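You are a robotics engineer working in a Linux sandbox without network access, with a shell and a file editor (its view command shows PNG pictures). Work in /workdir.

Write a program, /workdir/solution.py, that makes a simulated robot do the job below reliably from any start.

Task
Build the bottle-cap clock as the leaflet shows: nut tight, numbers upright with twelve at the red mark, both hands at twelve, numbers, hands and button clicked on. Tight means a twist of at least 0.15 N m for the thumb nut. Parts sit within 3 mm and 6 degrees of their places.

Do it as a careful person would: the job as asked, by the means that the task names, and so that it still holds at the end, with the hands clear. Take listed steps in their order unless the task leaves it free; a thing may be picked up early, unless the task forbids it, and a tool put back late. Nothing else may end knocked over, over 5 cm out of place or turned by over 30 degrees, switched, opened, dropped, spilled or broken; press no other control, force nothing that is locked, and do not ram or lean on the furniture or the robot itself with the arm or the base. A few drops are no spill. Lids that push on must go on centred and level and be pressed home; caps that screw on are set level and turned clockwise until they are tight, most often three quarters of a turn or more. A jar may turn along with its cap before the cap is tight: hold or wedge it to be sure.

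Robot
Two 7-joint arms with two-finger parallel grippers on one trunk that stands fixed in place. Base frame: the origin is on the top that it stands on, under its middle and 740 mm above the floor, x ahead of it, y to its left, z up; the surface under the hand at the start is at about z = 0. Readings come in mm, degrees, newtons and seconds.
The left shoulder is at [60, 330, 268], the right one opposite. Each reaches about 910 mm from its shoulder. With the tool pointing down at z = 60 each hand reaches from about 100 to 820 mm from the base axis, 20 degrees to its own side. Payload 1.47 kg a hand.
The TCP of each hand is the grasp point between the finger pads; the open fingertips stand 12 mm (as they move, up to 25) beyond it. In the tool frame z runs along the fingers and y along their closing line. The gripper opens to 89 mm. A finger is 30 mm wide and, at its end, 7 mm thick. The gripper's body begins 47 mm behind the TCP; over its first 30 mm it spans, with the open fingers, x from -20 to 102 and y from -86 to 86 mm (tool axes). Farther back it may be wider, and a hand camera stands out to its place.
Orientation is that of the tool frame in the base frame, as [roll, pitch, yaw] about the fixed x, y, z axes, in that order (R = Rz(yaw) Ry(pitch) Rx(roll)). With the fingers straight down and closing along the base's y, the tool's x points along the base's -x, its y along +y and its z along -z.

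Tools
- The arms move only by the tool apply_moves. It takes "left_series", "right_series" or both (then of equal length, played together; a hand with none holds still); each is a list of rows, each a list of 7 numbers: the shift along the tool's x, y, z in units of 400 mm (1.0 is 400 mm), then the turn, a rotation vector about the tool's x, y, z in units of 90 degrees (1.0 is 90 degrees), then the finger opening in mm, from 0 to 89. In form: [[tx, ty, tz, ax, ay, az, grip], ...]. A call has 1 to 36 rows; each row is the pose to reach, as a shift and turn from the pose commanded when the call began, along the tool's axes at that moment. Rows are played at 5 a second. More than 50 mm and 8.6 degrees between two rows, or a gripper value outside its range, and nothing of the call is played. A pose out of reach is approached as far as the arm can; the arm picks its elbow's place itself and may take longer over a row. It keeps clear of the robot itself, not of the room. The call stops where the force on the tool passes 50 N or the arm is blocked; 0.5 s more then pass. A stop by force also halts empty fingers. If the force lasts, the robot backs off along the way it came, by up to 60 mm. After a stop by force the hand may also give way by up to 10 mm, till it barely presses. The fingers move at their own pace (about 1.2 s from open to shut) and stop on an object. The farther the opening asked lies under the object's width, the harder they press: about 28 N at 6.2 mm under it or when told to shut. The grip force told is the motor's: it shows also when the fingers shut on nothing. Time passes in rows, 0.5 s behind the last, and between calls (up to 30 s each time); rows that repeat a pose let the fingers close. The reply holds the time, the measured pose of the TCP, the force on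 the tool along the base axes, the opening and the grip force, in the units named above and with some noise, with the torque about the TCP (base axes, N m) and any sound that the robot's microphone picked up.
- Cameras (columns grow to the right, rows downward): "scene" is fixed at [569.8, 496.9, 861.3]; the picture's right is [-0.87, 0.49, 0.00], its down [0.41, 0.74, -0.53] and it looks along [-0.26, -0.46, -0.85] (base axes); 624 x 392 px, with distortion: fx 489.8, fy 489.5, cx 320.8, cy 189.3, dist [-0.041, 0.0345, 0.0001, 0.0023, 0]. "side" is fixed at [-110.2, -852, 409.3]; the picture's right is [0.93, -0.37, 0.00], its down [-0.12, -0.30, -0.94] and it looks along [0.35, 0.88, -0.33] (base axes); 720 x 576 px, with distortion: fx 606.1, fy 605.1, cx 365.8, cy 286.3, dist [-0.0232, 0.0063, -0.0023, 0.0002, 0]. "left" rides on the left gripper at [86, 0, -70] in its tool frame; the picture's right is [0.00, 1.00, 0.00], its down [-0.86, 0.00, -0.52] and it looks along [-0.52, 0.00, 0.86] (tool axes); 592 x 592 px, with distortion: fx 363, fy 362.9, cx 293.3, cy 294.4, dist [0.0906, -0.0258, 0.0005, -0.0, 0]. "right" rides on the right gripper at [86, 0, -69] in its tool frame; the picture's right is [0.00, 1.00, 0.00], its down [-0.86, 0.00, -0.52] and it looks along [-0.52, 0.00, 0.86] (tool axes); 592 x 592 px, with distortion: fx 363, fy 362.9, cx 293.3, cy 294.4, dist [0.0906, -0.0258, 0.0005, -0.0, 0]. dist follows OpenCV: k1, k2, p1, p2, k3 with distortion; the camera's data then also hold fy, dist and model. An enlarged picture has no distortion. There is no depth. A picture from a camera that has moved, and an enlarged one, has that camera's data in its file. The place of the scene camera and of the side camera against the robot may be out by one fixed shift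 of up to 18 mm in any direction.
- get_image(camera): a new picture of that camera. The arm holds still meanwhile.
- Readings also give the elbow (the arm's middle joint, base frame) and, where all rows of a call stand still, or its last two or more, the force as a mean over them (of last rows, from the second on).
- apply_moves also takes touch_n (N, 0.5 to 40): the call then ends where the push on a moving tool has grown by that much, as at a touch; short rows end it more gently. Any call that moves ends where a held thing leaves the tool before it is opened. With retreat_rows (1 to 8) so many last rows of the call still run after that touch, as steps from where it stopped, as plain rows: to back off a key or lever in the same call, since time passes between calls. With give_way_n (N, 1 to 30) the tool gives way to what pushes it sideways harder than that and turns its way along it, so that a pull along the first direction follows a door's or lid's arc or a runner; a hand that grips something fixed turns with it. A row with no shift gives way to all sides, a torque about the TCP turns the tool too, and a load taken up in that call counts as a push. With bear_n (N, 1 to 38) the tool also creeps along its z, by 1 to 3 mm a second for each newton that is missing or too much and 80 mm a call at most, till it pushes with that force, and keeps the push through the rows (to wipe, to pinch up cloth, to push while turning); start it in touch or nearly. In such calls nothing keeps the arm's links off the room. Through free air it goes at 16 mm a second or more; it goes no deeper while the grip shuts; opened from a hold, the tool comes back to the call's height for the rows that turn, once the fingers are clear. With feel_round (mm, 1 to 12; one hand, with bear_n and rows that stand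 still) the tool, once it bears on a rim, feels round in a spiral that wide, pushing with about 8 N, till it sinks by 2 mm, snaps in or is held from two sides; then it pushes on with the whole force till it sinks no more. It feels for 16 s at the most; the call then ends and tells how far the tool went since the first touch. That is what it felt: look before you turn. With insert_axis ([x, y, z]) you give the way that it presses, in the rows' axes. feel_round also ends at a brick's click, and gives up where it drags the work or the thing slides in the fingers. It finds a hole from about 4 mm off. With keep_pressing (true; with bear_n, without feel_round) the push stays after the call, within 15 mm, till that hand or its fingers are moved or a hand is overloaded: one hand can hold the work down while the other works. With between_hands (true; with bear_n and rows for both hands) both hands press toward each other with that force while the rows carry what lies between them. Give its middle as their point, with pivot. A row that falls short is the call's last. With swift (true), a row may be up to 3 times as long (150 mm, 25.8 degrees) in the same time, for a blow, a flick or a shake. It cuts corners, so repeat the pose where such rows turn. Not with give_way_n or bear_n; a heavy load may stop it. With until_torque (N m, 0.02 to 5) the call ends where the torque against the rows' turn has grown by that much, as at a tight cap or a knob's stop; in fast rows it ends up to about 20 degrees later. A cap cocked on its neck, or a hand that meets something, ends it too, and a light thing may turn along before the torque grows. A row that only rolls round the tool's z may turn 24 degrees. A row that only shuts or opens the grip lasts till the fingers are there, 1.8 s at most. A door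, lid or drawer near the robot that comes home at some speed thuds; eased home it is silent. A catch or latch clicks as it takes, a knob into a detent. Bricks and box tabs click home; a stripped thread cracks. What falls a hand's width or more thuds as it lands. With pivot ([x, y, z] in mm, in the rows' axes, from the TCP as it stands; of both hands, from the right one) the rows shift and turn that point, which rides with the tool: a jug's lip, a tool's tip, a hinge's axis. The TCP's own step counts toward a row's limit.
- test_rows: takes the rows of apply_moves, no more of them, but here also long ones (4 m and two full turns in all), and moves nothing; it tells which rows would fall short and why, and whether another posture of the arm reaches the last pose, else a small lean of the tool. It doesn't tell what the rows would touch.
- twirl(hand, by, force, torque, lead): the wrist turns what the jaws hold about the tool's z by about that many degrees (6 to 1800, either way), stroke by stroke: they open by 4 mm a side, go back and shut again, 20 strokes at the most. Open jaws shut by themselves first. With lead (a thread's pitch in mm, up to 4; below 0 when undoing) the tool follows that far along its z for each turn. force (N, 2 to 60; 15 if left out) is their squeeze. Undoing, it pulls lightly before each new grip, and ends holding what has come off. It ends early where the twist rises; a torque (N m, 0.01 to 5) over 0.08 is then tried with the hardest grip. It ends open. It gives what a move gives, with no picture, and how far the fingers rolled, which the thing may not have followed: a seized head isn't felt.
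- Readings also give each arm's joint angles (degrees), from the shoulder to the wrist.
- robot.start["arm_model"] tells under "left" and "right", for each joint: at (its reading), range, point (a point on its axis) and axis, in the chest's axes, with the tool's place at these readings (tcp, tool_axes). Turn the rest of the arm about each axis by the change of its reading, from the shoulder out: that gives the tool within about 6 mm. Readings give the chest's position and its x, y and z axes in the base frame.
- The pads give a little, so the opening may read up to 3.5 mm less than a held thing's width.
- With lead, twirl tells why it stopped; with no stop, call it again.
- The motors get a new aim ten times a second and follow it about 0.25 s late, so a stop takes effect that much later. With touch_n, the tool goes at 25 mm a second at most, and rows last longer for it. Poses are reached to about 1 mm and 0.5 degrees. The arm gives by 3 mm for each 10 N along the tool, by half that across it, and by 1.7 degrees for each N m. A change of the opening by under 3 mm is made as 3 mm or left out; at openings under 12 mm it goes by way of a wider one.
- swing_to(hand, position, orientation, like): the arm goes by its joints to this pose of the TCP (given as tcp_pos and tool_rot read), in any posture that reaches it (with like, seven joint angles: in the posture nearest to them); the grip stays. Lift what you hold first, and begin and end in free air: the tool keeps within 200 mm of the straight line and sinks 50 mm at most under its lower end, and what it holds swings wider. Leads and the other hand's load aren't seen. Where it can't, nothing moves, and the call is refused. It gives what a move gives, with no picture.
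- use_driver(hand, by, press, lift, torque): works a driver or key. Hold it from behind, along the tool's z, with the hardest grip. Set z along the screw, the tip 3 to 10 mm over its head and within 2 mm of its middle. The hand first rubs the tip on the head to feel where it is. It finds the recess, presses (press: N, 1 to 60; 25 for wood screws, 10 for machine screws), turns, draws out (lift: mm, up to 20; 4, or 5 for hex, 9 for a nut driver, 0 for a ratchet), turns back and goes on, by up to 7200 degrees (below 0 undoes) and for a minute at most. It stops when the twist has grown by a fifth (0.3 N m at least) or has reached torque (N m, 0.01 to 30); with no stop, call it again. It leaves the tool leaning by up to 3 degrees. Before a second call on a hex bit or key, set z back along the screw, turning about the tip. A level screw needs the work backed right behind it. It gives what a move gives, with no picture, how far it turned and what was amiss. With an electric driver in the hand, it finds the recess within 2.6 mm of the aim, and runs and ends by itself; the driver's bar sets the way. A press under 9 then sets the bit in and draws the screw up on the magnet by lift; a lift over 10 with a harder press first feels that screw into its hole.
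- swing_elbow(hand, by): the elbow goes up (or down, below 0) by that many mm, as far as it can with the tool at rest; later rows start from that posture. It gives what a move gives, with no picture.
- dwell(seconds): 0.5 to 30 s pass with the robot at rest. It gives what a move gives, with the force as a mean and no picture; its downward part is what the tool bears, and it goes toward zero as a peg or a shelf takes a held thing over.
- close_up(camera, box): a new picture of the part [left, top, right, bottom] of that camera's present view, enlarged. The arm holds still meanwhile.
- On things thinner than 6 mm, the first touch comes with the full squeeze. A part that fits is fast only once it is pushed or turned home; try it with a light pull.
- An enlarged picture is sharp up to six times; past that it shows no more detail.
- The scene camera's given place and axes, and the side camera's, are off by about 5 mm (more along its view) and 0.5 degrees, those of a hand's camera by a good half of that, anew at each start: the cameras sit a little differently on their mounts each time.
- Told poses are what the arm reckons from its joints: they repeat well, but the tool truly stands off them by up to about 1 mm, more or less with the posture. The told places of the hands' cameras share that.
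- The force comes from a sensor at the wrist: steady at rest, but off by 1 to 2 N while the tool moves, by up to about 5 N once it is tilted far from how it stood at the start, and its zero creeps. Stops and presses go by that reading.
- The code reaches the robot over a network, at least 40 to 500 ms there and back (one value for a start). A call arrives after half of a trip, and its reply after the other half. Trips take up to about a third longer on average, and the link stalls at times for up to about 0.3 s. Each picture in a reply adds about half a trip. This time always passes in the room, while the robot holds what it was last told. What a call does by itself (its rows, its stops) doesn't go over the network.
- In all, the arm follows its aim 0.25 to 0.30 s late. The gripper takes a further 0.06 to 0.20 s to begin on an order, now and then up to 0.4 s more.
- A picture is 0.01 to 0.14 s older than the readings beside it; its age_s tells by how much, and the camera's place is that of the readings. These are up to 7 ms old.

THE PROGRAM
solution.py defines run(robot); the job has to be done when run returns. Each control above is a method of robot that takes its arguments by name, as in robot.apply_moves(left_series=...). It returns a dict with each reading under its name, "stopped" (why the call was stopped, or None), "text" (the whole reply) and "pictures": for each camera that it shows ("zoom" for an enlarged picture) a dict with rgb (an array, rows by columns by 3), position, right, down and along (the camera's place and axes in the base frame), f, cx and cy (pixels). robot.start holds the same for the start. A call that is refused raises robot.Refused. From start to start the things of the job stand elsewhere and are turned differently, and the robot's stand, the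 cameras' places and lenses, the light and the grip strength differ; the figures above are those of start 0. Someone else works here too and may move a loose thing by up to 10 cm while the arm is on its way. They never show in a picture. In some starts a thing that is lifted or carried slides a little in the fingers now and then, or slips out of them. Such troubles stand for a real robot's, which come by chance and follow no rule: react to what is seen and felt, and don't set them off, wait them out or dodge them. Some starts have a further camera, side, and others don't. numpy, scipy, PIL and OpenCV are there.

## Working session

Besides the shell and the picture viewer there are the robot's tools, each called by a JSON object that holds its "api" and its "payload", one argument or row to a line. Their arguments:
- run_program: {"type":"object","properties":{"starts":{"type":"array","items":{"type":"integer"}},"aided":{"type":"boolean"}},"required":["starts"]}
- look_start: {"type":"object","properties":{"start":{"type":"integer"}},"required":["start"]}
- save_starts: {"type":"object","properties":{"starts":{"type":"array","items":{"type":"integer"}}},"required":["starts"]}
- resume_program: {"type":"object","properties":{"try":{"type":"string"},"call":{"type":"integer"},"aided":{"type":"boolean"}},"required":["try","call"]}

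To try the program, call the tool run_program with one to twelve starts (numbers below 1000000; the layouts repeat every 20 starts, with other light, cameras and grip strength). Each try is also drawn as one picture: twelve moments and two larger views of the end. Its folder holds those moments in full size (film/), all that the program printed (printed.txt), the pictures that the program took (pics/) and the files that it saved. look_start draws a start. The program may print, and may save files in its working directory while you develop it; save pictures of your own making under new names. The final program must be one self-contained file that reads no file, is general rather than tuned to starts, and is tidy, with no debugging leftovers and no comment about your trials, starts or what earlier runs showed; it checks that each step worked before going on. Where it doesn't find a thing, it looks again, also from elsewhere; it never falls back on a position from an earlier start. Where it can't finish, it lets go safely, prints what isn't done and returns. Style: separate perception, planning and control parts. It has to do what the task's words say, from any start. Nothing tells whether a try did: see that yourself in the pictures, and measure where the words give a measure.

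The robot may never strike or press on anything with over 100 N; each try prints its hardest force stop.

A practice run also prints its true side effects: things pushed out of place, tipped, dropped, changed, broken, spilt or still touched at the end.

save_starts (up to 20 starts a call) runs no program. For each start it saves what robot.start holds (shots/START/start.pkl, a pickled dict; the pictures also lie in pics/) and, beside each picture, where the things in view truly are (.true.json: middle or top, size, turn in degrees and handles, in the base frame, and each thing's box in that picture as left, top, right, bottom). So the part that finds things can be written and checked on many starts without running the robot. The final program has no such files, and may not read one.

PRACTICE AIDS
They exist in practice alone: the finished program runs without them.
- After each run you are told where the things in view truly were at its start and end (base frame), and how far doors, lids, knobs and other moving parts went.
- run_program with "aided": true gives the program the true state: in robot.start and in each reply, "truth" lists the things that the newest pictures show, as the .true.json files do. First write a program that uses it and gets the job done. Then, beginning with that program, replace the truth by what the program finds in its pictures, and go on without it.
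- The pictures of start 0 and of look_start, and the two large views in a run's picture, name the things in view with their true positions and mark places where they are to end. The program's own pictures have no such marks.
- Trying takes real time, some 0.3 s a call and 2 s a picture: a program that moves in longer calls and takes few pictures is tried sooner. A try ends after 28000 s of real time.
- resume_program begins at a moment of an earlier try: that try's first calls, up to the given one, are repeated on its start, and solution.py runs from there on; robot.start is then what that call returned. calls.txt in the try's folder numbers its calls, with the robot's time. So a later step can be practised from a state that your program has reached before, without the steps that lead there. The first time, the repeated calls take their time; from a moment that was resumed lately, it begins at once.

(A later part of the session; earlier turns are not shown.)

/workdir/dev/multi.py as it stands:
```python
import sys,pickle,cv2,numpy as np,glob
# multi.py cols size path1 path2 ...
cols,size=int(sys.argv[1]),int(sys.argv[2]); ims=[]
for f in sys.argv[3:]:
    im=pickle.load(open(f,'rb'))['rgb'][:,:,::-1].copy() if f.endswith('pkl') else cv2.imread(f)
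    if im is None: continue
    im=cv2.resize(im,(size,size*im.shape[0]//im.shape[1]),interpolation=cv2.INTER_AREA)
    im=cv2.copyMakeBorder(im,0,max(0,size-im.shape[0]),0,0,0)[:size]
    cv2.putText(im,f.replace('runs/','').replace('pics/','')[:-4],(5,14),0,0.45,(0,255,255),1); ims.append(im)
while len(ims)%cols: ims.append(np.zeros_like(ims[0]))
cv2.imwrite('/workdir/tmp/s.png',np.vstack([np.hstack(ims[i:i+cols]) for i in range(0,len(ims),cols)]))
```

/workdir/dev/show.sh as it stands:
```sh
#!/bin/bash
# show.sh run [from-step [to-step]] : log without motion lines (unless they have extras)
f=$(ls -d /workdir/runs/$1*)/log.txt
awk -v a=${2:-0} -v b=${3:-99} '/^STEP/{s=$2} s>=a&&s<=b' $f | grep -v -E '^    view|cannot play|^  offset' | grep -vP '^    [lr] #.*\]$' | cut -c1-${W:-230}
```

View /workdir/tmp/s.png

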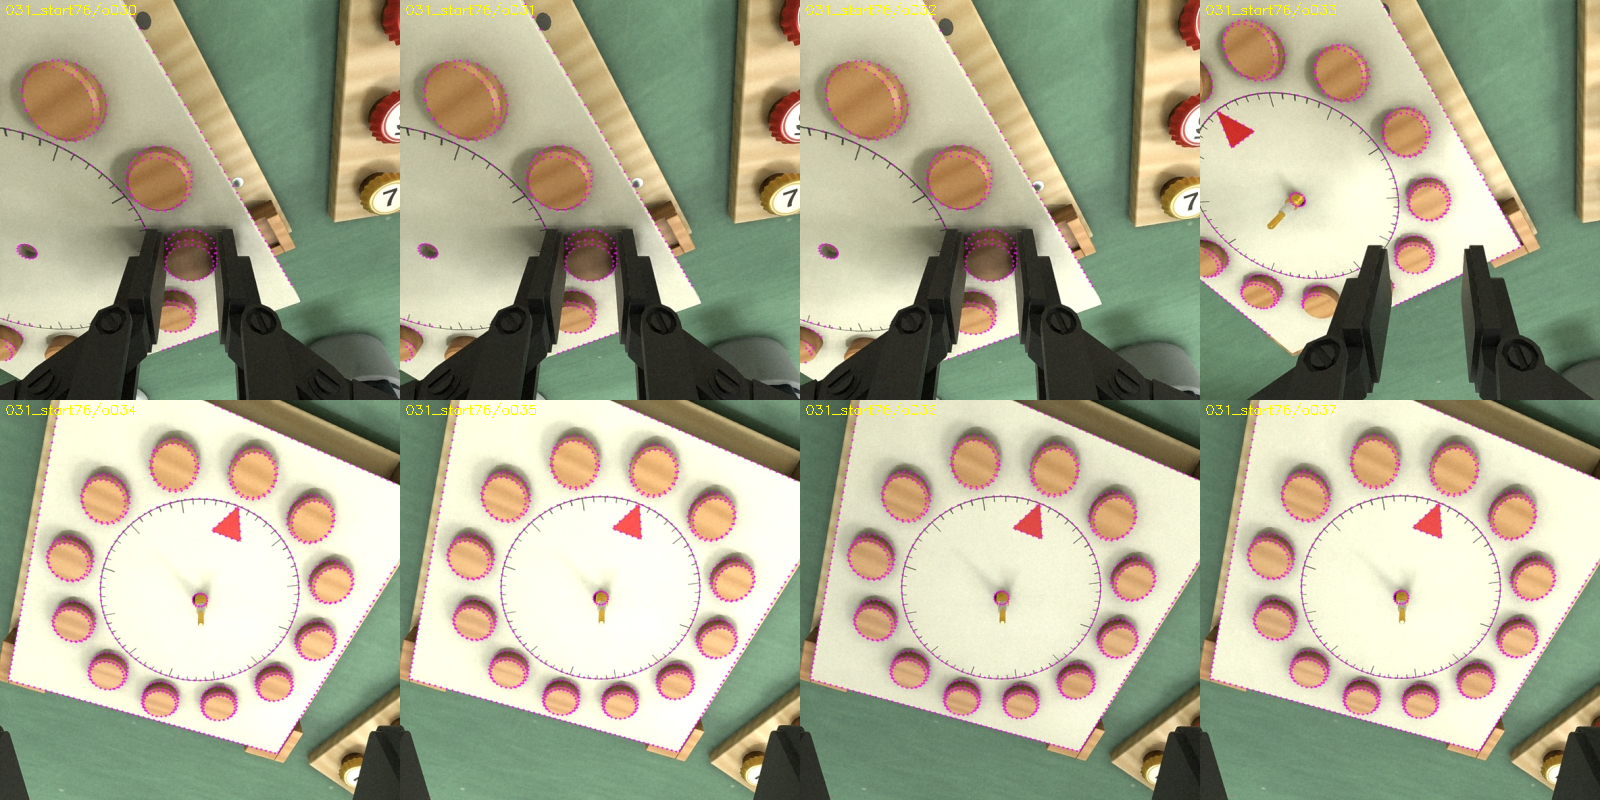

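```bash
cd /workdir && W=170 dev/show.sh 031_start70 18 18 | grep -A40 "search" | head -24; W=170 dev/show.sh 031_start76 1 1 | head -40;  W=150 dev/show.sh 031_start70 1 1 | grep -v check_load | head -32
```

```text
 > search hour hand
 > locate hour hand [222.03, -58.0, 12.0]
 > locate hour hand [557.48, -649.27, 4.0]
 > locate hour hand [215.95, -56.78, 6.0]
 > locate hour hand [714.39, -502.92, 4.0]
    r #861 1437.4 [717.5, -497.8, 128.7, -104.8, 0.1] w 88.7 F [-1.2, -0.3, 2.8] stops so far: 1, the hardest at 50 N stopped in row 10 (right hand): the force on the too
PRINT Setback: the right arm was stopped in row 10 (right hand): the force on the tool passed its limit at 50 N (the readings are from after the stop).
 > let_go
    r #862 1438.6 [717.4, -497.8, 128.7, -104.8, 0.1] w 88.7 F [-1.0, -0.3, 2.8] stops so far: 1, the hardest at 50 N
    r #863 1439.6 [717.4, -497.8, 128.7, -104.8, 0.1] w 88.7 F [-1.1, -0.3, 2.6] stops so far: 1, the hardest at 50 N
    r #864 1441.3 [716.8, -497.6, 178.3, -104.8, 0.1] w 88.7 F [-0.5, -0.8, -0.2] stops so far: 1, the hardest at 50 N
    r #866 1445.1 [476.1, -436.8, 260.0, -104.8, 0.1] w 88.7 F [-0.5, -0.8, -0.4] stops so far: 1, the hardest at 50 N
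    r #867 1447.8 [446.9, -429.7, 279.9, -14.4, 0.1] w 88.7 F [-0.6, -0.8, -0.2] stops so far: 1, the hardest at 50 N
    r #868 1448.9 [447.1, -429.7, 279.9, -14.5, 0.1] w 88.7 F [-0.6, -0.8, -0.3] stops so far: 1, the hardest at 50 N
 > search hour hand
    r #870 1456.6 [388.5, 169.3, 290.6, 56.7, 0.1] w 88.7 F [-0.4, -0.9, -0.2] stops so far: 1, the hardest at 50 N
 > locate hour hand [299.94, -126.85, 8.0]
    r #873 1461.0 [303.3, -132.4, 109.6, 130.2, 0.3] w 88.7 F [-0.4, -0.6, -0.1] stops so far: 1, the hardest at 50 N
    r #876 1465.1 [295.3, -130.6, 109.9, 40.2, 0.1] w 88.7 F [-0.4, -0.9, -0.5] stops so far: 1, the hardest at 50 N
    r #879 1469.6 [388.8, 168.6, 289.5, 56.4, 0.2] w 88.7 F [-0.5, -0.6, -0.5] stops so far: 1, the hardest at 50 N
 > locate hour hand [302.77, -115.4, 6.0]
    r #882 1476.6 [298.5, -110.5, 108.1, -48.4, 0.1] w 88.7 F [-0.5, -0.5, -0.4] stops so far: 1, the hardest at 50 N
    r #885 1480.7 [298.7, -119.6, 107.5, 41.5, 0.1] w 88.7 F [-0.5, -0.7, -0.3] stops so far: 1, the hardest at 50 N
    r #888 1484.3 [451.3, -134.6, 289.7, 26.4, 0.2] w 88.7 F [-0.6, -0.6, -0.3] stops so far: 1, the hardest at 50 N
STEP 1 movement after call 18 real 19
 > search movement
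 > locate movement [51.49, 213.69, 4.0]
  lens [4.85, -0.32, -0.85, 0.22, -0.26, 0.6] [-0.04, -0.05]
  agree cradle [6, 7, 8, 9, 10] [344.97, 100.08, 0.0, -0.59, 0.16] 0.86
  blobs movement [11, 13, 12] [49.17, 217.99, -0.21, 27.67, 0.98] cpu 4.72
  refine movement v [11, 13, 12] [49.31, 217.89, 0.34, 27.47, 0.0] d [0.08, -0.15, 0.55, 0.0, 0.0, -0.19] shown 0.79
  plan movement L grasp [49.2, 218.1, 33.6, -62.5, 30.0] to [344.9, 100.5, 45.3, -90.6, 29.8] part [344.96, 100.12, 12.0, -0.59, 0.16] room 8.0 hold [16.88, -0.0, 28.67] 
 > take movement
  refine movement v [14] [48.87, 217.48, -0.04, 27.49, 0.0] d [-0.58, -0.16, -0.39, 0.0, 0.0, 0.02] shown 0.75
 > insert movement
    l #55 99.7 [109.8, 134.8, 44.0, -72.6, 22.8] w 48.4 F [0.8, -1.8, -0.2] stopped in row 7 (left hand): the held thing left the tool; the commanded pose is now the meas
PRINT Setback: the left arm was stopped in row 7 (left hand): the held thing left the tool.
 > let_go
 > search movement
 > locate movement [79.95, 166.11, 4.0]
  blobs movement [17, 18, 16] [80.82, 163.48, -0.27, 22.84, 0.27] cpu 4.53
  refine movement v [17, 18, 16] [80.81, 163.58, -0.37, 22.71, 0.0] d [0.03, 0.1, -0.1, 0.0, 0.0, -0.13] shown 0.85
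  plan movement L grasp [79.1, 167.6, 32.0, -67.3, 20.0] to [345.0, 104.6, 44.4, -90.6, 19.8] part [344.96, 100.12, 12.0, -0.59, 0.16] room 8.0 hold [15.18, -0.0, 28.97] 
 > take movement
PRINT Setback: the left arm found no clear way.
 > let_go
  plan movement L grasp [80.7, 163.8, 32.9, -67.3, 30.0] to [344.9, 100.5, 45.3, -90.6, 29.8] part [344.96, 100.12, 12.0, -0.59, 0.16] room 8.0 hold [16.88, -0.0, 28.67] 
 > take movement
  refine movement v [19] [79.84, 161.87, 0.04, 23.09, 0.0] d [-1.56, -1.21, 0.41, 0.0, 0.0, 0.39] shown 0.75
 > insert movement
 > check_load
  held movement v 20 [344.93, 100.71, 31.6, -0.93, 0.27] tool d [-0.88, 0.03, 0.26, 0.01, -0.28, 0.48] shown 0.88
  agree cradle [21] [343.92, 100.65, 0.28, -0.5, 0.31] 0.84
    l #100 165.1 [344.5, 100.0, 45.3, -89.7, 29.7] w 56.1 F [0.6, -2.1, -0.3] stopped in row 6 (left hand): TOUCH
 > confirm movement
  refine movement v [22] [343.77, 100.31, 11.69, -0.13, 0.69] d [-0.34, -0.59, -0.52, 0.74, 0.09, 0.2] shown 0.85
STEP 1 movement after call 18 real 19
 > search movement
 > locate movement [78.16, 214.86, 4.0]
  lens [-2.96, -0.48, -1.72, -0.04, -0.21, 0.32] [-0.03, -0.02]
  agree cradle [6, 7, 8, 9, 10] [344.35, 100.5, 0.0, -0.25, 0.06] 0.85
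  blobs movement [11, 13, 12] None cpu 4.71
  blobs movement [11, 13] [144.34, 220.9, -0.66, -28.02, 0.57] cpu 3.06
  refine movement v [11, 13, 12] [145.02, 220.98, -0.26, -27.95, 0.0] d [0.56, 0.39, 0.4, 0.0, 0.0, 0.07] shown 0.89
  plan movement L grasp [147.2, 219.8, 31.8, -28.0, 20.0] to [346.8, 100.5, 44.1, -0.3, 20.0] part [344.34, 100.51, 12.0, -0.25, 0.06] room 8.0 hold [
 > take movement
  refine movement v [14] [143.67, 221.39, -0.24, -27.77, 0.0] d [-1.38, -0.27, 0.02, 0.0, 0.0, 0.18] shown 0.77
 > insert movement
  held movement v 15 [344.98, 101.18, 30.88, -0.99, 0.21] tool d [0.24, -0.68, 0.03, 0.24, 0.38, 0.43] shown 0.75
  agree cradle [16] [344.31, 100.4, 0.06, -0.08, 0.1] 0.86
    l #59 106.2 [346.9, 99.5, 48.8, 0.1, 20.2] w 56.0 F [-0.2, 0.2, 0.5] stopped in row 4 (left hand): TOUCH
  held movement v 17 [344.11, 100.27, 21.31, -0.12, 0.15] tool d [0.02, -0.13, -0.28, 0.07, -0.3, 0.11] shown 0.74
    l #63 110.4 [346.7, 99.7, 48.9, 0.1, 20.2] w 56.0 F [-0.2, 0.3, 0.7] stopped in row 5 (left hand): TOUCH
  held movement v 18 [344.2, 100.18, 21.09, -0.15, 0.14] tool d [0.15, -0.01, -0.23, 0.03, 0.09, 0.02] shown 0.76
    l #67 114.6 [347.3, 100.4, 48.8, 0.1, 20.2] w 56.0 F [-0.1, 0.0, 0.4] stopped in row 4 (left hand): TOUCH
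  held movement v 19 [345.02, 100.99, 21.08, -0.18, 0.15] tool d [0.21, -0.11, -0.07, 0.01, -0.0, 0.03] shown 0.73
    l #71 118.9 [346.5, 101.0, 48.9, 0.1, 20.2] w 56.0 F [-0.3, 0.6, 0.5] stopped in row 4 (left hand): TOUCH
  held movement v 20 [344.06, 101.72, 20.39, -0.18, 0.18] tool d [-0.04, 0.07, 0.32, 0.01, -0.04, 0.0] shown 0.73
    l #75 123.1 [346.1, 100.1, 49.0, 0.1, 20.2] w 56.0 F [-0.3, 0.3, 0.5] stopped in row 4 (left hand): TOUCH
  held movement v 21 [343.72, 100.48, 20.7, -0.13, 0.16] tool d [-0.27, 0.04, -0.02, -0.01, 0.02, -0.06] shown 0.73
    l #79 127.3 [347.0, 99.1, 49.0, 0.1, 20.2] w 56.0 F [-0.2, 0.5, 0.4] stopped in row 4 (left hand): TOUCH
  held movement v 22 [344.62, 99.56, 21.11, -0.14, 0.17] tool d [0.12, 0.11, 0.05, -0.03, 0.01, 0.02] shown 0.74
    l #83 131.5 [347.5, 101.3, 48.7, 0.1, 20.2] w 56.0 F [-0.3, 0.4, 0.7] stopped in row 4 (left hand): TOUCH
  held movement v 23 [345.05, 101.76, 21.67, -0.08, 0.18] tool d [-0.28, 0.2, -0.19, -0.03, -0.11, -0.05] shown 0.75
    l #87 135.5 [345.8, 101.4, 49.0, 0.1, 20.2] w 56.0 F [0.0, 0.1, 0.3] stopped in row 3 (left hand): TOUCH
  held movement v 24 [343.09, 101.91, 20.6, -0.09, 0.25] tool d [0.11, -0.16, 0.04, -0.01, 0.03, 0.01] shown 0.74
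    l #91 139.5 [345.9, 99.1, 48.9, 0.1, 20.2] w 56.0 F [-0.2, 0.4, 0.3] stopped in row 3 (left hand): TOUCH
  held movement v 25 [343.68, 99.75, 20.81, -0.13, 0.29] tool d [0.09, -0.13, -0.05, 0.03, -0.05, 0.03] shown 0.74
```

```bash
cd /workdir && W=150 dev/show.sh 031_start70 1 1 | grep -v check_load | sed -n 33,60p; python3 dev/multi.py 4 400 runs/031_start70/o01[14567].jpg runs/031_start70/o02[789].jpg
```

```text
    l #95 143.6 [347.5, 99.4, 48.7, 0.1, 20.2] w 56.0 F [-0.2, 0.0, 0.1] stopped in row 4 (left hand): TOUCH
  held movement v 26 [345.34, 99.89, 20.88, -0.15, 0.35] tool d [-0.09, -0.24, -0.06, 0.0, -0.16, 0.02] shown 0.72
PRINT Setback: the movement catches above its seat.
 > let_go
 > set_down
    l #102 155.2 [145.2, 218.9, 32.3, -27.2, 19.7] w 56.0 F [0.3, -0.1, 0.2] stopped in row 12 (left hand): TOUCH
 > search movement
 > locate movement [142.5, 222.5, 4.0]
  blobs movement [28, 29] [143.94, 219.94, 0.46, 152.44, 0.2] cpu 3.31
  refine movement v [28, 29] [143.86, 220.09, 0.21, 152.55, 0.0] d [0.14, -0.09, -0.24, 0.0, 0.0, 0.1] shown 0.88
  plan movement L grasp [146.0, 219.0, 32.3, -27.5, 20.0] to [341.9, 100.5, 44.1, 180.0, 20.0] part [344.31, 100.42, 12.06, -0.08, 0.1] room 8.0 hold 
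 > take movement
  refine movement v [31] [143.51, 220.29, 0.14, 152.59, 0.0] d [0.4, -0.01, -0.07, 0.0, 0.0, 0.04] shown 0.88
 > insert movement
  held movement v 32 [343.32, 101.35, 30.65, -0.15, 0.7] tool d [0.79, 0.77, -0.49, -0.47, 0.24, 0.25] shown 0.91
  agree cradle [33] [345.23, 100.57, -0.06, -0.24, 0.1] 0.85
 > confirm movement
  refine movement v [34] [345.78, 100.56, 12.12, -0.25, 0.54] d [-0.01, -0.29, -0.14, -0.19, 0.5, -0.26] shown 0.8
```

View /workdir/tmp/s.png

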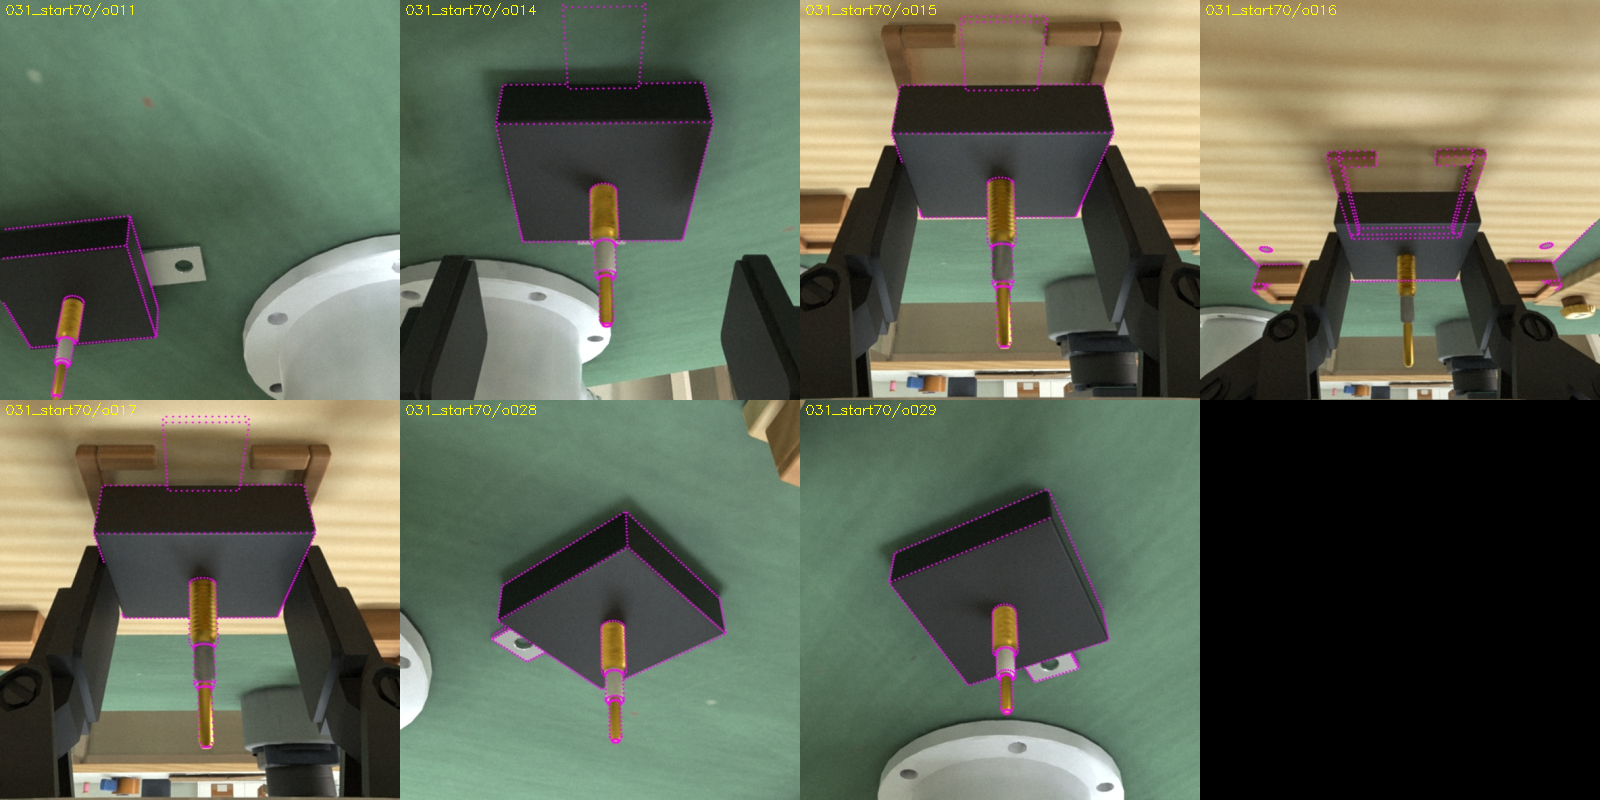

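```bash
cd /workdir && wc -l src/*.py && cat dev/opt.json && cat dev/build.sh && cat src/p0_geometry.py src/p1_kit.py
```

```text
   233 src/p0_geometry.py
   272 src/p1_kit.py
   247 src/p2_vision.py
   314 src/p3_finding.py
   440 src/p4_planning.py
   200 src/p5_control.py
   319 src/p6_looking.py
   213 src/p7_handling.py
   242 src/p8_job.py
  2480 total
{"resume":"/workdir/runs/031_start69/state18.pkl","stop":99}
#!/bin/bash
# build.sh [dev files...]  -> solution.py
cd /workdir; cat src/p*.py "$@" > solution.py; python3 -m py_compile solution.py && wc -l solution.py
"""Builds the bottle-cap clock in the order of its leaflet.

The file has five parts: geometry, the shapes of the kit, perception, planning
and control; the job at the end ties them together. Lengths are in mm, angles
in degrees, forces in N. A pose is a 4 x 4 matrix in the base frame. In a
part's own frame z is up, the origin lies in the middle of its underside and x
points to twelve o'clock.
"""
import functools
import heapq
import itertools
import math
import re
from dataclasses import dataclass, field

import cv2
import numpy as np
from scipy import ndimage
from scipy.optimize import linear_sum_assignment
from scipy.spatial import ConvexHull
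from scipy.spatial.transform import Rotation


class Trouble(Exception):
    """A step did not work out; the message says what was seen or felt."""


class Missing(Trouble):
    """Trying again would not help."""


# ---------------------------------------------------------------------------
# Geometry
# ---------------------------------------------------------------------------

UP = np.array([0.0, 0.0, 1.0])


def frame(position=(0, 0, 0), rotation=np.eye(3)):
    pose = np.eye(4)
    pose[:3, :3] = rotation
    pose[:3, 3] = position
    return pose


def shift(x=0.0, y=0.0, z=0.0):
    return frame((x, y, z))


def turn(x=0.0, y=0.0, z=0.0):
    """The pose that turns by the rotation vector (x, y, z)."""
    return frame(rotation=cv2.Rodrigues(np.radians([x, y, z], dtype=float))[0])


def motion(six):
    """The pose with the shift six[:3] and the rotation vector six[3:]."""
    return shift(*six[:3]) @ turn(*six[3:])


def six_of(pose):
    return np.r_[pose[:3, 3], Rotation.from_matrix(pose[:3, :3]).as_rotvec(degrees=True)]


def inverse(pose):
    return frame(-pose[:3, :3].T @ pose[:3, 3], pose[:3, :3].T)


def carry(pose, points):
    return np.asarray(points, float) @ pose[:3, :3].T + pose[:3, 3]


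def place_of(pose):
    return pose[:3, 3].copy()


def yaw_of(pose):
    return math.degrees(math.atan2(pose[1, 0], pose[0, 0]))


def tilt_of(pose):
    return math.degrees(math.acos(np.clip(pose[2, 2], -1, 1)))


def level(pose):
    """The upright pose with the same place and heading."""
    return frame(place_of(pose)) @ turn(z=yaw_of(pose))


def wrap(angle, period=360.0):
    return (angle + period / 2) % period - period / 2


def length(vector):
    return float(np.linalg.norm(vector))


def unit(vectors):
    return vectors / np.maximum(np.linalg.norm(vectors, axis=-1, keepdims=True), 1e-9)


def bearing(vector):
    return math.degrees(math.atan2(vector[1], vector[0]))


def heading(angle):
    return np.array([math.cos(math.radians(angle)), math.sin(math.radians(angle)), 0.0])


def gap_between(one, other):
    """Distance and angle between two poses."""
    six = six_of(inverse(one) @ other)
    return length(six[:3]), length(six[3:])


def axes_from(z_axis, x_hint):
    """The rotation with this z axis whose x axis is nearest to the hint."""
    z_axis = unit(np.asarray(z_axis, float))
    y_axis = np.cross(z_axis, x_hint)
    if length(y_axis) < 1e-6:
        y_axis = np.cross(z_axis, np.roll(z_axis, 1) * (1, -1, 0.5))
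    y_axis = unit(y_axis)
    return np.c_[np.cross(y_axis, z_axis), y_axis, z_axis]


def pointing_down(position, yaw, lean=0.0):
    """A tool pose, fingers down, camera toward yaw; a lean lifts the camera's side."""
    return frame(position) @ turn(z=yaw) @ turn(x=180) @ turn(y=lean)


class Solid:
    """A convex body, given by its corners."""

    def __init__(self, corners):
        self.corners = np.asarray(corners, float)
        self.hull = ConvexHull(self.corners)
        self.planes = np.unique(np.round(self.hull.equations, 5), axis=0)
        self.low, self.high = self.corners.min(axis=0), self.corners.max(axis=0)

    def moved(self, pose):
        return Solid(carry(pose, self.corners))

    def distance(self, points):
        """At most the distance of each point from the body; below 0 inside it."""
        return (points @ self.planes[:, :3].T + self.planes[:, 3]).max(axis=-1)

    def hides(self, points, eye, skin=0.05):
        """Which points are behind or inside the body, seen from the eye."""
        start = points @ self.planes[:, :3].T + self.planes[:, 3] + skin
        slope = (self.planes[:, :3] @ eye + self.planes[:, 3] + skin) - start
        crossing = -start / np.where(np.abs(slope) < 1e-9, 1e-9, slope)
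        enters = np.where(slope <= -1e-9, crossing, 0).max(axis=1)
        leaves = np.where(slope > -1e-9, crossing, 1).min(axis=1)
        return np.maximum(enters, 0) < np.minimum(leaves, 1)

    def skin(self, step):
        """Points all over the surface, about step apart."""
        points = []
        for a, b, c in self.corners[self.hull.simplices]:
            count = math.ceil(2 * max(length(b - a), length(c - a), length(c - b)) / step)
            u, v = np.array([(i, j) for i in range(count + 1) for j in range(count + 1 - i)]).T / count
            points.append(a + np.outer(u, b - a) + np.outer(v, c - a))
        points = np.vstack(points)
        points = points[np.argsort(-np.linalg.norm(points - points.mean(axis=0), axis=1))]
        return points[np.unique(np.floor(points / step), axis=0, return_index=True)[1]]

    def edge_points(self, step):
        """Rows of point, direction and the normals of the two faces that meet there."""
        normals, rows = self.hull.equations[:, :3], []
        for face, others in enumerate(self.hull.neighbors):
            for corner, other in enumerate(others):
                if other > face and normals[face] @ normals[other] < 0.99999:
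                    a, b = self.corners[np.delete(self.hull.simplices[face], corner)]
                    rows += line_points(a, b, step, normals[face], normals[other])
        return rows


def line_points(a, b, step, normal, other_normal):
    count = max(1, round(length(b - a) / step))
    return [np.r_[a + (b - a) * (k + 0.5) / count, unit(b - a), normal, other_normal]
            for k in range(count)]


def circle(radius, z=0.0, count=48, centre=(0, 0)):
    angles = np.arange(count) * 2 * math.pi / count
    return np.c_[centre[0] + radius * np.cos(angles), centre[1] + radius * np.sin(angles),
                 np.full(count, float(z))]


def box(x_range, y_range, z_range):
    return Solid(list(itertools.product(x_range, y_range, z_range)))


def turned_body(profile, count=48, centre=(0, 0)):
    """A body of revolution about z, from (radius, z) pairs."""
    return Solid(np.vstack([circle(radius, z, count, centre) for radius, z in profile]))


def prism(outline, z_range):
    return Solid([(x, y, z) for x, y in outline for z in z_range])


class Shape:
    """What a camera can see of a thing: the edges of its solids and flat marks.

    A mark is a closed outline with the normal of its face; lines are drawn
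    as a thin dark stroke rather than as the border between two colours. The
    true edges lie within play of these.
    """

    def __init__(self, solids, marks=(), lines=(), step=1.0, play=0.3):
        self.solids, self.play = list(solids), play
        rows = [row for solid in solids for row in solid.edge_points(step)]
        counts = [len(rows)]
        for group in (marks, lines):
            for outline, normal in group:
                for a, b in zip(outline, np.roll(outline, -1, axis=0)):
                    rows += line_points(a, b, step, normal, normal)
            counts.append(len(rows))
        self.points, self.directions, self.normal_a, self.normal_b = np.hsplit(np.array(rows), 4)
        index = np.arange(len(rows))
        self.sharp = (index >= counts[0]) | (np.sum(self.normal_a * self.normal_b, axis=1) < 0.8)
        self.stroke = index >= counts[1]

    def visible(self, eye):
        """Indices of the edge points in sight, and which of them are on an outline."""
        sight = unit(eye - self.points)
        facing_a = np.sum(sight * self.normal_a, axis=1)
        facing_b = np.sum(sight * self.normal_b, axis=1)
        outline = (facing_a > 0) != (facing_b > 0)
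        index = np.flatnonzero(outline | (self.sharp & (np.minimum(facing_a, facing_b) > 0.15)))
        for solid in self.solids:
            index = index[~solid.hides(self.points[index], eye)]
        return index, outline[index]


# ---------------------------------------------------------------------------
# The shapes of the kit and of the hand
# ---------------------------------------------------------------------------

CRADLE_FLOOR, CRADLE_SEAT = 12.0, 28.0
DIAL_FACE, PEG_TOP, PEG_CIRCLE = 5.0, 14.0, 82.0
RISER_TOP, STRIP_TOP, TRAY_TOP = 35.0, 10.0, 12.0
CAP_TOP, LABEL_RADIUS = 6.7, 10.8

# The outlines of the digits on the caps: right and up in tenths of a mm.
DIGITS = {
    "0": "-1,72 -19,68 -27,63 -34,55 -42,35 -44,2 -41,-26 -32,-45 -27,-51 -17,-56 -6,-59 4,-59 20,-54 28,-48 33,-40 "
         "38,-29 42,-15 43,18 39,39 36,48 30,58 18,68 / -4,52 3,52 11,47 15,39 18,23 18,-11 15,-27 10,-36 1,-40 -8,-38 "
         "-14,-32 -18,-21 -19,-7 -19,20 -17,39 -13,46 -9,50",
    "1": "-8,69 -39,48 -39,30 -12,47 -9,46 -9,-37 -11,-38 -39,-38 -40,-55 -37,-57 45,-57 44,-38 17,-38 16,-37 16,68",
    "2": "-26,64 -32,59 -39,50 -43,39 -43,34 -20,33 -17,41 -13,47 -7,49 1,49 6,48 12,44 15,37 15,30 8,18 -22,-9 "
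         "-38,-27 -45,-39 -45,-56 41,-57 41,-37 -15,-36 -11,-28 24,2 34,14 39,29 39,40 36,51 27,62 12,68 -10,69",
    "3": "-9,69 -20,67 -31,61 -40,51 -45,37 -21,34 -17,44 -13,48 -5,51 5,49 11,44 14,38 14,30 12,25 4,19 -15,16 -15,-2 "
         "3,-3 11,-7 17,-15 16,-27 13,-31 8,-35 -7,-37 -17,-32 -23,-20 -46,-22 -47,-24 -41,-39 -30,-50 -15,-56 5,-57 "
         "16,-55 27,-50 34,-44 39,-36 41,-26 41,-17 39,-8 29,2 14,8 26,13 33,20 38,30 38,41 36,49 32,56 23,64 9,69",
    "4": "5,69 -48,-11 -49,-29 -48,-31 7,-31 9,-33 9,-56 31,-57 33,-31 47,-31 49,-30 49,-13 33,-12 32,-11 32,68 / 8,44 "
         "8,-11 -27,-12 -28,-10",
    "5": "-38,69 -42,0 -19,0 -8,7 5,7 9,5 15,0 18,-7 19,-17 17,-25 14,-30 4,-37 -7,-37 -13,-35 -18,-31 -22,-23 -45,-24 "
         "-43,-35 -39,-42 -33,-48 -19,-55 -9,-57 4,-57 19,-53 27,-49 34,-42 41,-30 43,-19 43,-8 41,3 37,11 32,18 27,22 "
         "16,26 -2,27 -17,21 -16,50 -14,51 36,51 36,68",
    "6": "0,69 -11,68 -20,64 -28,59 -34,51 -39,41 -43,27 -44,-6 -40,-27 -31,-43 -24,-50 -16,-54 -5,-57 6,-57 15,-55 "
         "24,-51 33,-43 40,-28 41,-9 39,1 35,9 29,16 22,21 11,23 -3,23 -11,19 -19,12 -21,13 -20,27 -17,37 -13,43 -6,49 "
         "-2,51 6,50 12,45 17,38 38,42 33,54 25,63 13,68 / -3,6 4,5 11,1 15,-4 17,-11 17,-21 14,-30 10,-35 3,-38 "
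         "-4,-38 -11,-34 -16,-27 -19,-18 -19,-9 -15,-1 -10,4",
    "7": "-43,69 -43,49 18,48 -3,15 -14,-5 -21,-24 -24,-39 -25,-56 -1,-57 3,-29 10,-8 22,17 42,49 42,68",
    "8": "-16,68 -26,64 -32,60 -38,54 -42,44 -42,33 -39,23 -32,15 -22,9 -34,3 -41,-5 -45,-16 -44,-31 -38,-43 -27,-52 "
         "-9,-57 12,-56 23,-53 30,-48 36,-42 41,-33 43,-17 38,-4 31,3 19,9 29,15 37,24 39,33 39,43 33,56 27,62 21,65 "
         "5,69 / -11,-1 -5,1 4,0 10,-2 15,-7 17,-14 17,-25 15,-32 11,-37 3,-40 -5,-40 -13,-37 -17,-33 -20,-25 -20,-12 "
         "-16,-5 / -9,51 4,52 12,46 15,39 15,31 13,24 9,20 3,18 -6,18 -11,20 -15,24 -17,29 -17,41 -15,47",
    "9": "-9,69 -27,63 -34,58 -40,50 -45,33 -43,12 -38,2 -33,-4 -28,-8 -18,-12 -1,-12 8,-8 17,-1 17,-10 15,-23 10,-31 "
         "5,-36 -1,-38 -7,-38 -13,-36 -17,-32 -21,-25 -39,-27 -42,-29 -37,-42 -29,-51 -16,-56 1,-57 9,-55 19,-51 "
         "27,-44 32,-37 37,-25 40,-12 41,21 36,45 26,59 19,65 11,68 / -5,51 1,50 8,47 14,39 16,31 16,21 13,13 7,7 -1,5 "
         "-8,6 -13,9 -18,16 -20,23 -20,33 -17,43 -11,49",
}


@dataclass
class Patch:
    """Points of a thing, all at one height, that show a paint; with a weight below 0, that don't."""
    paint: str
    z: float
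    points: np.ndarray
    weight: float = 1.0


@dataclass(eq=False)
class Thing:
    """Something on the table.

    The pattern is how a large thing looks from above, and the front is what
    tells its four quarter turns apart.
    """
    name: str
    shape: Shape
    pattern: tuple = ()
    front: tuple = ()

    @property
    def corners(self):
        return np.vstack([solid.corners for solid in self.shape.solids])

    @property
    def middle(self):
        return (self.corners.min(axis=0) + self.corners.max(axis=0)) / 2

    @property
    def size(self):
        return float(np.ptp(self.corners, axis=0).max())


@dataclass(eq=False)
class Grip:
    """A way to hold a part.

    Each hold is a frame on the part whose y axis is a line along which the
    fingers can close; they then stand width apart and may touch the part
    between the two heights of the band. A makeshift grip has a cost.
    """
    width: float
    band: tuple
    holds: list
    cost: float = 0.0


@dataclass(eq=False)
class Part(Thing):
    """A thing that the robot handles, by the first of its grips where it can.

    After a turn by period about z it looks the same. The first of its solids,
    as many as painted says, have its paint. Let go at a tilt under topple, it
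    falls upright. A thin part is taken with the fingertips up to graze mm
    lower than is clear, or until they touch. A cap also has a number and a label.
    """
    paint: str = ""
    grips: tuple = ()
    period: float = 360.0
    painted: int = 1
    topple: float = 35.0
    graze: float = 0.0
    number: int = 0
    label: Shape = None

    @property
    def width(self):
        return self.grips[0].width

    def turned_over(self, pose):
        """The pose with the part's main body in the same place, but upside down."""
        middle = frame(self.shape.solids[0].corners.mean(axis=0))
        return pose @ middle @ turn(x=180) @ inverse(middle)


def turns(step, first=0.0):
    return [turn(z=angle) for angle in np.arange(first, 360, step)]


def peg_place(hour):
    return PEG_CIRCLE * heading(-30 * hour)


def area(half_x, half_y, centres=((0, 0),), step=4.0):
    """Points that fill a rectangle about each of the centres."""
    xs, ys = (np.linspace(-half, half, round(2 * half / step) + 1) for half in (half_x, half_y))
    return np.array([(centre[0] + x, centre[1] + y) for centre in centres for x in xs for y in ys])


def border(half_x, half_y):
    """Points in a narrow band just outside a rectangle."""
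    points = area(half_x + 12, half_y + 12)
    return points[np.any(np.abs(points) > (half_x + 2, half_y + 2), axis=1)]


def cradle_shape():
    solids = [box((-118, 118), (-118, 118), (0, CRADLE_FLOOR)), box((-34.4, -29.2), (-34.4, 34.4), (12, 16.6))]
    for side in (1, -1):
        solids += [box((-29.2, 34.4), (side * 29.2, side * 34.4), (12, 16.6)),
                   box((29.2, 34.4), (side * 13.3, side * 29.2), (12, 16.6))]
        for end in (1, -1):
            solids += [box((end * 80.3, end * 115.6), (side * 80.3, side * 115.6), (12, CRADLE_SEAT)),
                       box((end * 80.3, end * 115.6), (side * 106.3, side * 115.6), (CRADLE_SEAT, 31.2)),
                       box((end * 106.3, end * 115.6), (side * 80.3, side * 106.3), (CRADLE_SEAT, 31.2))]
    screws = [(circle(4.05, 12.2, 16, centre), UP) for centre in itertools.product((-55, 55), (-100, 100))]
    return Shape(solids, screws, step=3)


def dial_shape():
    pegs = [turned_body([(12.9, DIAL_FACE), (12.9, 12.4), (11.4, PEG_TOP)], 24, peg[:2]) for peg in PEGS]
    return Shape([box((-105, 105), (-105, 105), (0, DIAL_FACE))] + pegs,
                 marks=[(circle(4.75, DIAL_FACE, 16), UP), (RED_MARK, UP)],
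                 lines=[(circle(62.9, DIAL_FACE, 96), UP)], step=4)


def shaft_solids():
    return [turned_body([(4.0, 16), (4.0, 33.5), (3.0, 35)], 24), turned_body([(2.8, 35), (2.8, 44.3), (2.0, 45.3)], 24),
            turned_body([(1.75, 45.3), (1.75, 56.6), (1.0, 58)], 24)]


def bored(solids, radius, height, step=1.0):
    """The shape of solids with a hole along z through them."""
    return Shape(solids, [(circle(radius, height, 24), UP), (circle(radius, 0, 24), -UP)], step=step)


def hand_shape(reach, root, belly, bore):
    blade = [(6.5, root), (0.7 * reach, belly), (reach, 0), (0.7 * reach, -belly), (6.5, -root)]
    return bored([turned_body([(7.5, 0), (7.5, 9)], 24), prism(blade, (0.2, 1.4))], bore, 9)


def number_outlines(number):
    """The printed number as closed outlines in the cap's frame."""
    scale, middles = (1.004, [(0, 0)]) if number < 10 else (0.79, [(-4.13, 0.15), (3.97, 0.15)])
    outlines = [np.array([pair.split(",") for pair in outline.split()], float) * scale / 10 + middle
                for digit, middle in zip(str(number), middles) for outline in DIGITS[digit].split("/")]
    if number in (6, 9):
        outlines.append(np.array([(-3.5, -8.5), (3.5, -8.5), (3.5, -7.2), (-3.5, -7.2)]))
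    return [np.c_[outline[:, 1], -outline[:, 0], np.full(len(outline), CAP_TOP)] for outline in outlines]


def cap_part(number):
    marks = number_outlines(number) + [circle(LABEL_RADIUS, CAP_TOP)]
    return Part(f"cap {number}", Shape([turned_body([(15.7, 0), (13.6, 5.2), (12.4, CAP_TOP)], 24)]),
                paint=("red", "yellow", "teal")[number % 3], grips=[Grip(31.4, (0, 4.5), turns(15))],
                topple=70, number=number, label=Shape([], [(mark, UP) for mark in marks]))


PEGS = [peg_place(hour) for hour in range(12)]
RED_MARK = np.array([(63.0, 0, DIAL_FACE), (44.1, 9.4, DIAL_FACE), (44.1, -9.4, DIAL_FACE)])
TRAY_PLACES = [np.array([x, y, 23.0]) for x in (-52, 0, 52) for y in (-78, -26, 26, 78)]

CRADLE = Thing("cradle", cradle_shape(), (
    Patch("wood", 12, area(112, 112)), Patch("wood", 12, border(118, 118), -1),
    Patch("orange", 28, area(12, 12, list(itertools.product((-98, 98), repeat=2))), 0.5),
    Patch("orange", 12, area(12, 12, ((98, 0), (-98, 0), (0, 98), (0, -98))), -0.5)),
    (Patch("orange", 16.6, area(0, 8, [(-31.8, 0)])), Patch("orange", 14, area(0, 8, [(31.8, 0)]), -1)))
STRIP = Thing("strip", Shape([box((-120, 120), (-50, 50), (0, STRIP_TOP))], step=3), (
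    Patch("wood", STRIP_TOP, area(116, 46)), Patch("wood", STRIP_TOP, border(120, 50), -1)))
TRAY = Thing("tray", Shape([box((-80, 80), (-104, 104), (0, TRAY_TOP))], step=3), (
    Patch("wood", 30, area(6, 6, TRAY_PLACES), -1), Patch("wood", TRAY_TOP, area(76, 100), 1),
    Patch("wood", TRAY_TOP, border(80, 104), -1)))
SHAFT = Shape(shaft_solids())
RISER = turned_body([(100, 0), (100, RISER_TOP)], 16)

DIAL = Part("board", dial_shape(), (
    Patch("pale", DIAL_FACE, area(100, 100)), Patch("pale", DIAL_FACE, border(105, 105), -0.7),
    Patch("wood", PEG_TOP, area(6, 6, PEGS))),
    (Patch("red", DIAL_FACE, area(4, 4, [(49, 0)])),),
    grips=[Grip(25.8, (DIAL_FACE, 12.4), [frame(peg) @ turn(z=side + bearing(peg)) for peg in PEGS for side in (90, -90)])])
MOVEMENT = Part("movement", Shape([box((-27.8, 27.8), (-27.8, 27.8), (0, 15.8)), box((27.8, 51.8), (-9.7, 9.7), (0, 2))]
                                  + shaft_solids(), step=1.5, play=0.6),
                paint="black", grips=[Grip(56, (5.5, 16), turns(90)), Grip(8, (22, 33), turns(15), 2.0)])
WASHER = Part("washer", bored([turned_body([(12, 0), (12, 1.6)])], 4.4, 1.6),
              paint="steel", grips=[Grip(24, (0, 1.6), turns(15))], period=30, graze=2.0)
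NUT = Part("nut", bored([turned_body([(11.5, 0), (11.5, 9)], 12)], 4.3, 9),
           paint="yellow", grips=[Grip(22.2, (0, 9), turns(30, 15))], period=30, topple=55)
CAPS = [cap_part(number) for number in (12, 3, 6, 9, 1, 4, 7, 10, 2, 5, 8, 11)]
HOUR_HAND = Part("hour hand", hand_shape(46, 3.05, 6.0, 2.9),
                 paint="black", grips=[Grip(15, (0, 9), turns(15))], painted=2)
MINUTE_HAND = Part("minute hand", hand_shape(64, 3.0, 3.9, 1.85),
                   paint="blue", grips=[Grip(15, (0, 9), turns(15))], painted=2)
BUTTON = Part("button", Shape([turned_body([(6.5, 0), (6.5, 9), (3.5, 11.5)], 24)], [(circle(1.85, 0, 24), -UP)]),
              paint="red", grips=[Grip(13, (0, 9), turns(15))], period=30)
HANDS = (HOUR_HAND, MINUTE_HAND)


@dataclass
class Seat:
    """Where a part ends, as the height of its underside above that of the cradle or the board.

    It begins to enter mouth mm higher, and can be let go from slack mm higher
    on. The fingers bring it no lower than drop mm above its seat, and with a
    push of so many N at most.
    """
    height: float
    mouth: float
    slack: float
    drop: float = 0.0
    push: float = 3.5


SEATS = {MOVEMENT: Seat(CRADLE_FLOOR, 5, 2.4), DIAL: Seat(CRADLE_SEAT, 42, 2.4), WASHER: Seat(DIAL_FACE, 37, 14, 4),
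         NUT: Seat(6.6, 35.5, 7.5), HOUR_HAND: Seat(17.8, 24.5, 9, push=6), MINUTE_HAND: Seat(27.8, 14.5, 10.5, push=6),
         BUTTON: Seat(38, 4.5, 2.5), **{cap: Seat(9.2, 5, 2.5) for cap in CAPS}}

PAD_HALF_WIDTH = 15.0


def fingertip(opening):
    """How far the fingertips stand beyond the TCP; they swing on links of 55 mm."""
    return math.sqrt(55 ** 2 - (opening / 2 - 9) ** 2) - 29.75


def finger_solids(opening, tip=None):
    tip = fingertip(opening) if tip is None else tip
    solids = []
    for side in (1, -1):
        sections = [((-16, 16), (0, 7), (0, 42))], [((-9, 9), (3, 13), (9,)), ((-13, 13), (3, 36), (52, 70))]
        for group in sections:
            solids.append(Solid([(x, side * (opening / 2 + y), tip - z)
                                 for section in group for x, y, z in itertools.product(*section)]))
    return solids


def body_solids(opening):
    span = max(55, opening / 2 + 42)
    return [box((-20, 20), (-span, span), (-77, -47)), box((20, 102), (-35, 35), (-100, -47)),
            box((-55, 45), (-52, 52), (-150, -77)), turned_body([(45, -280), (45, -150)], 12)]
```

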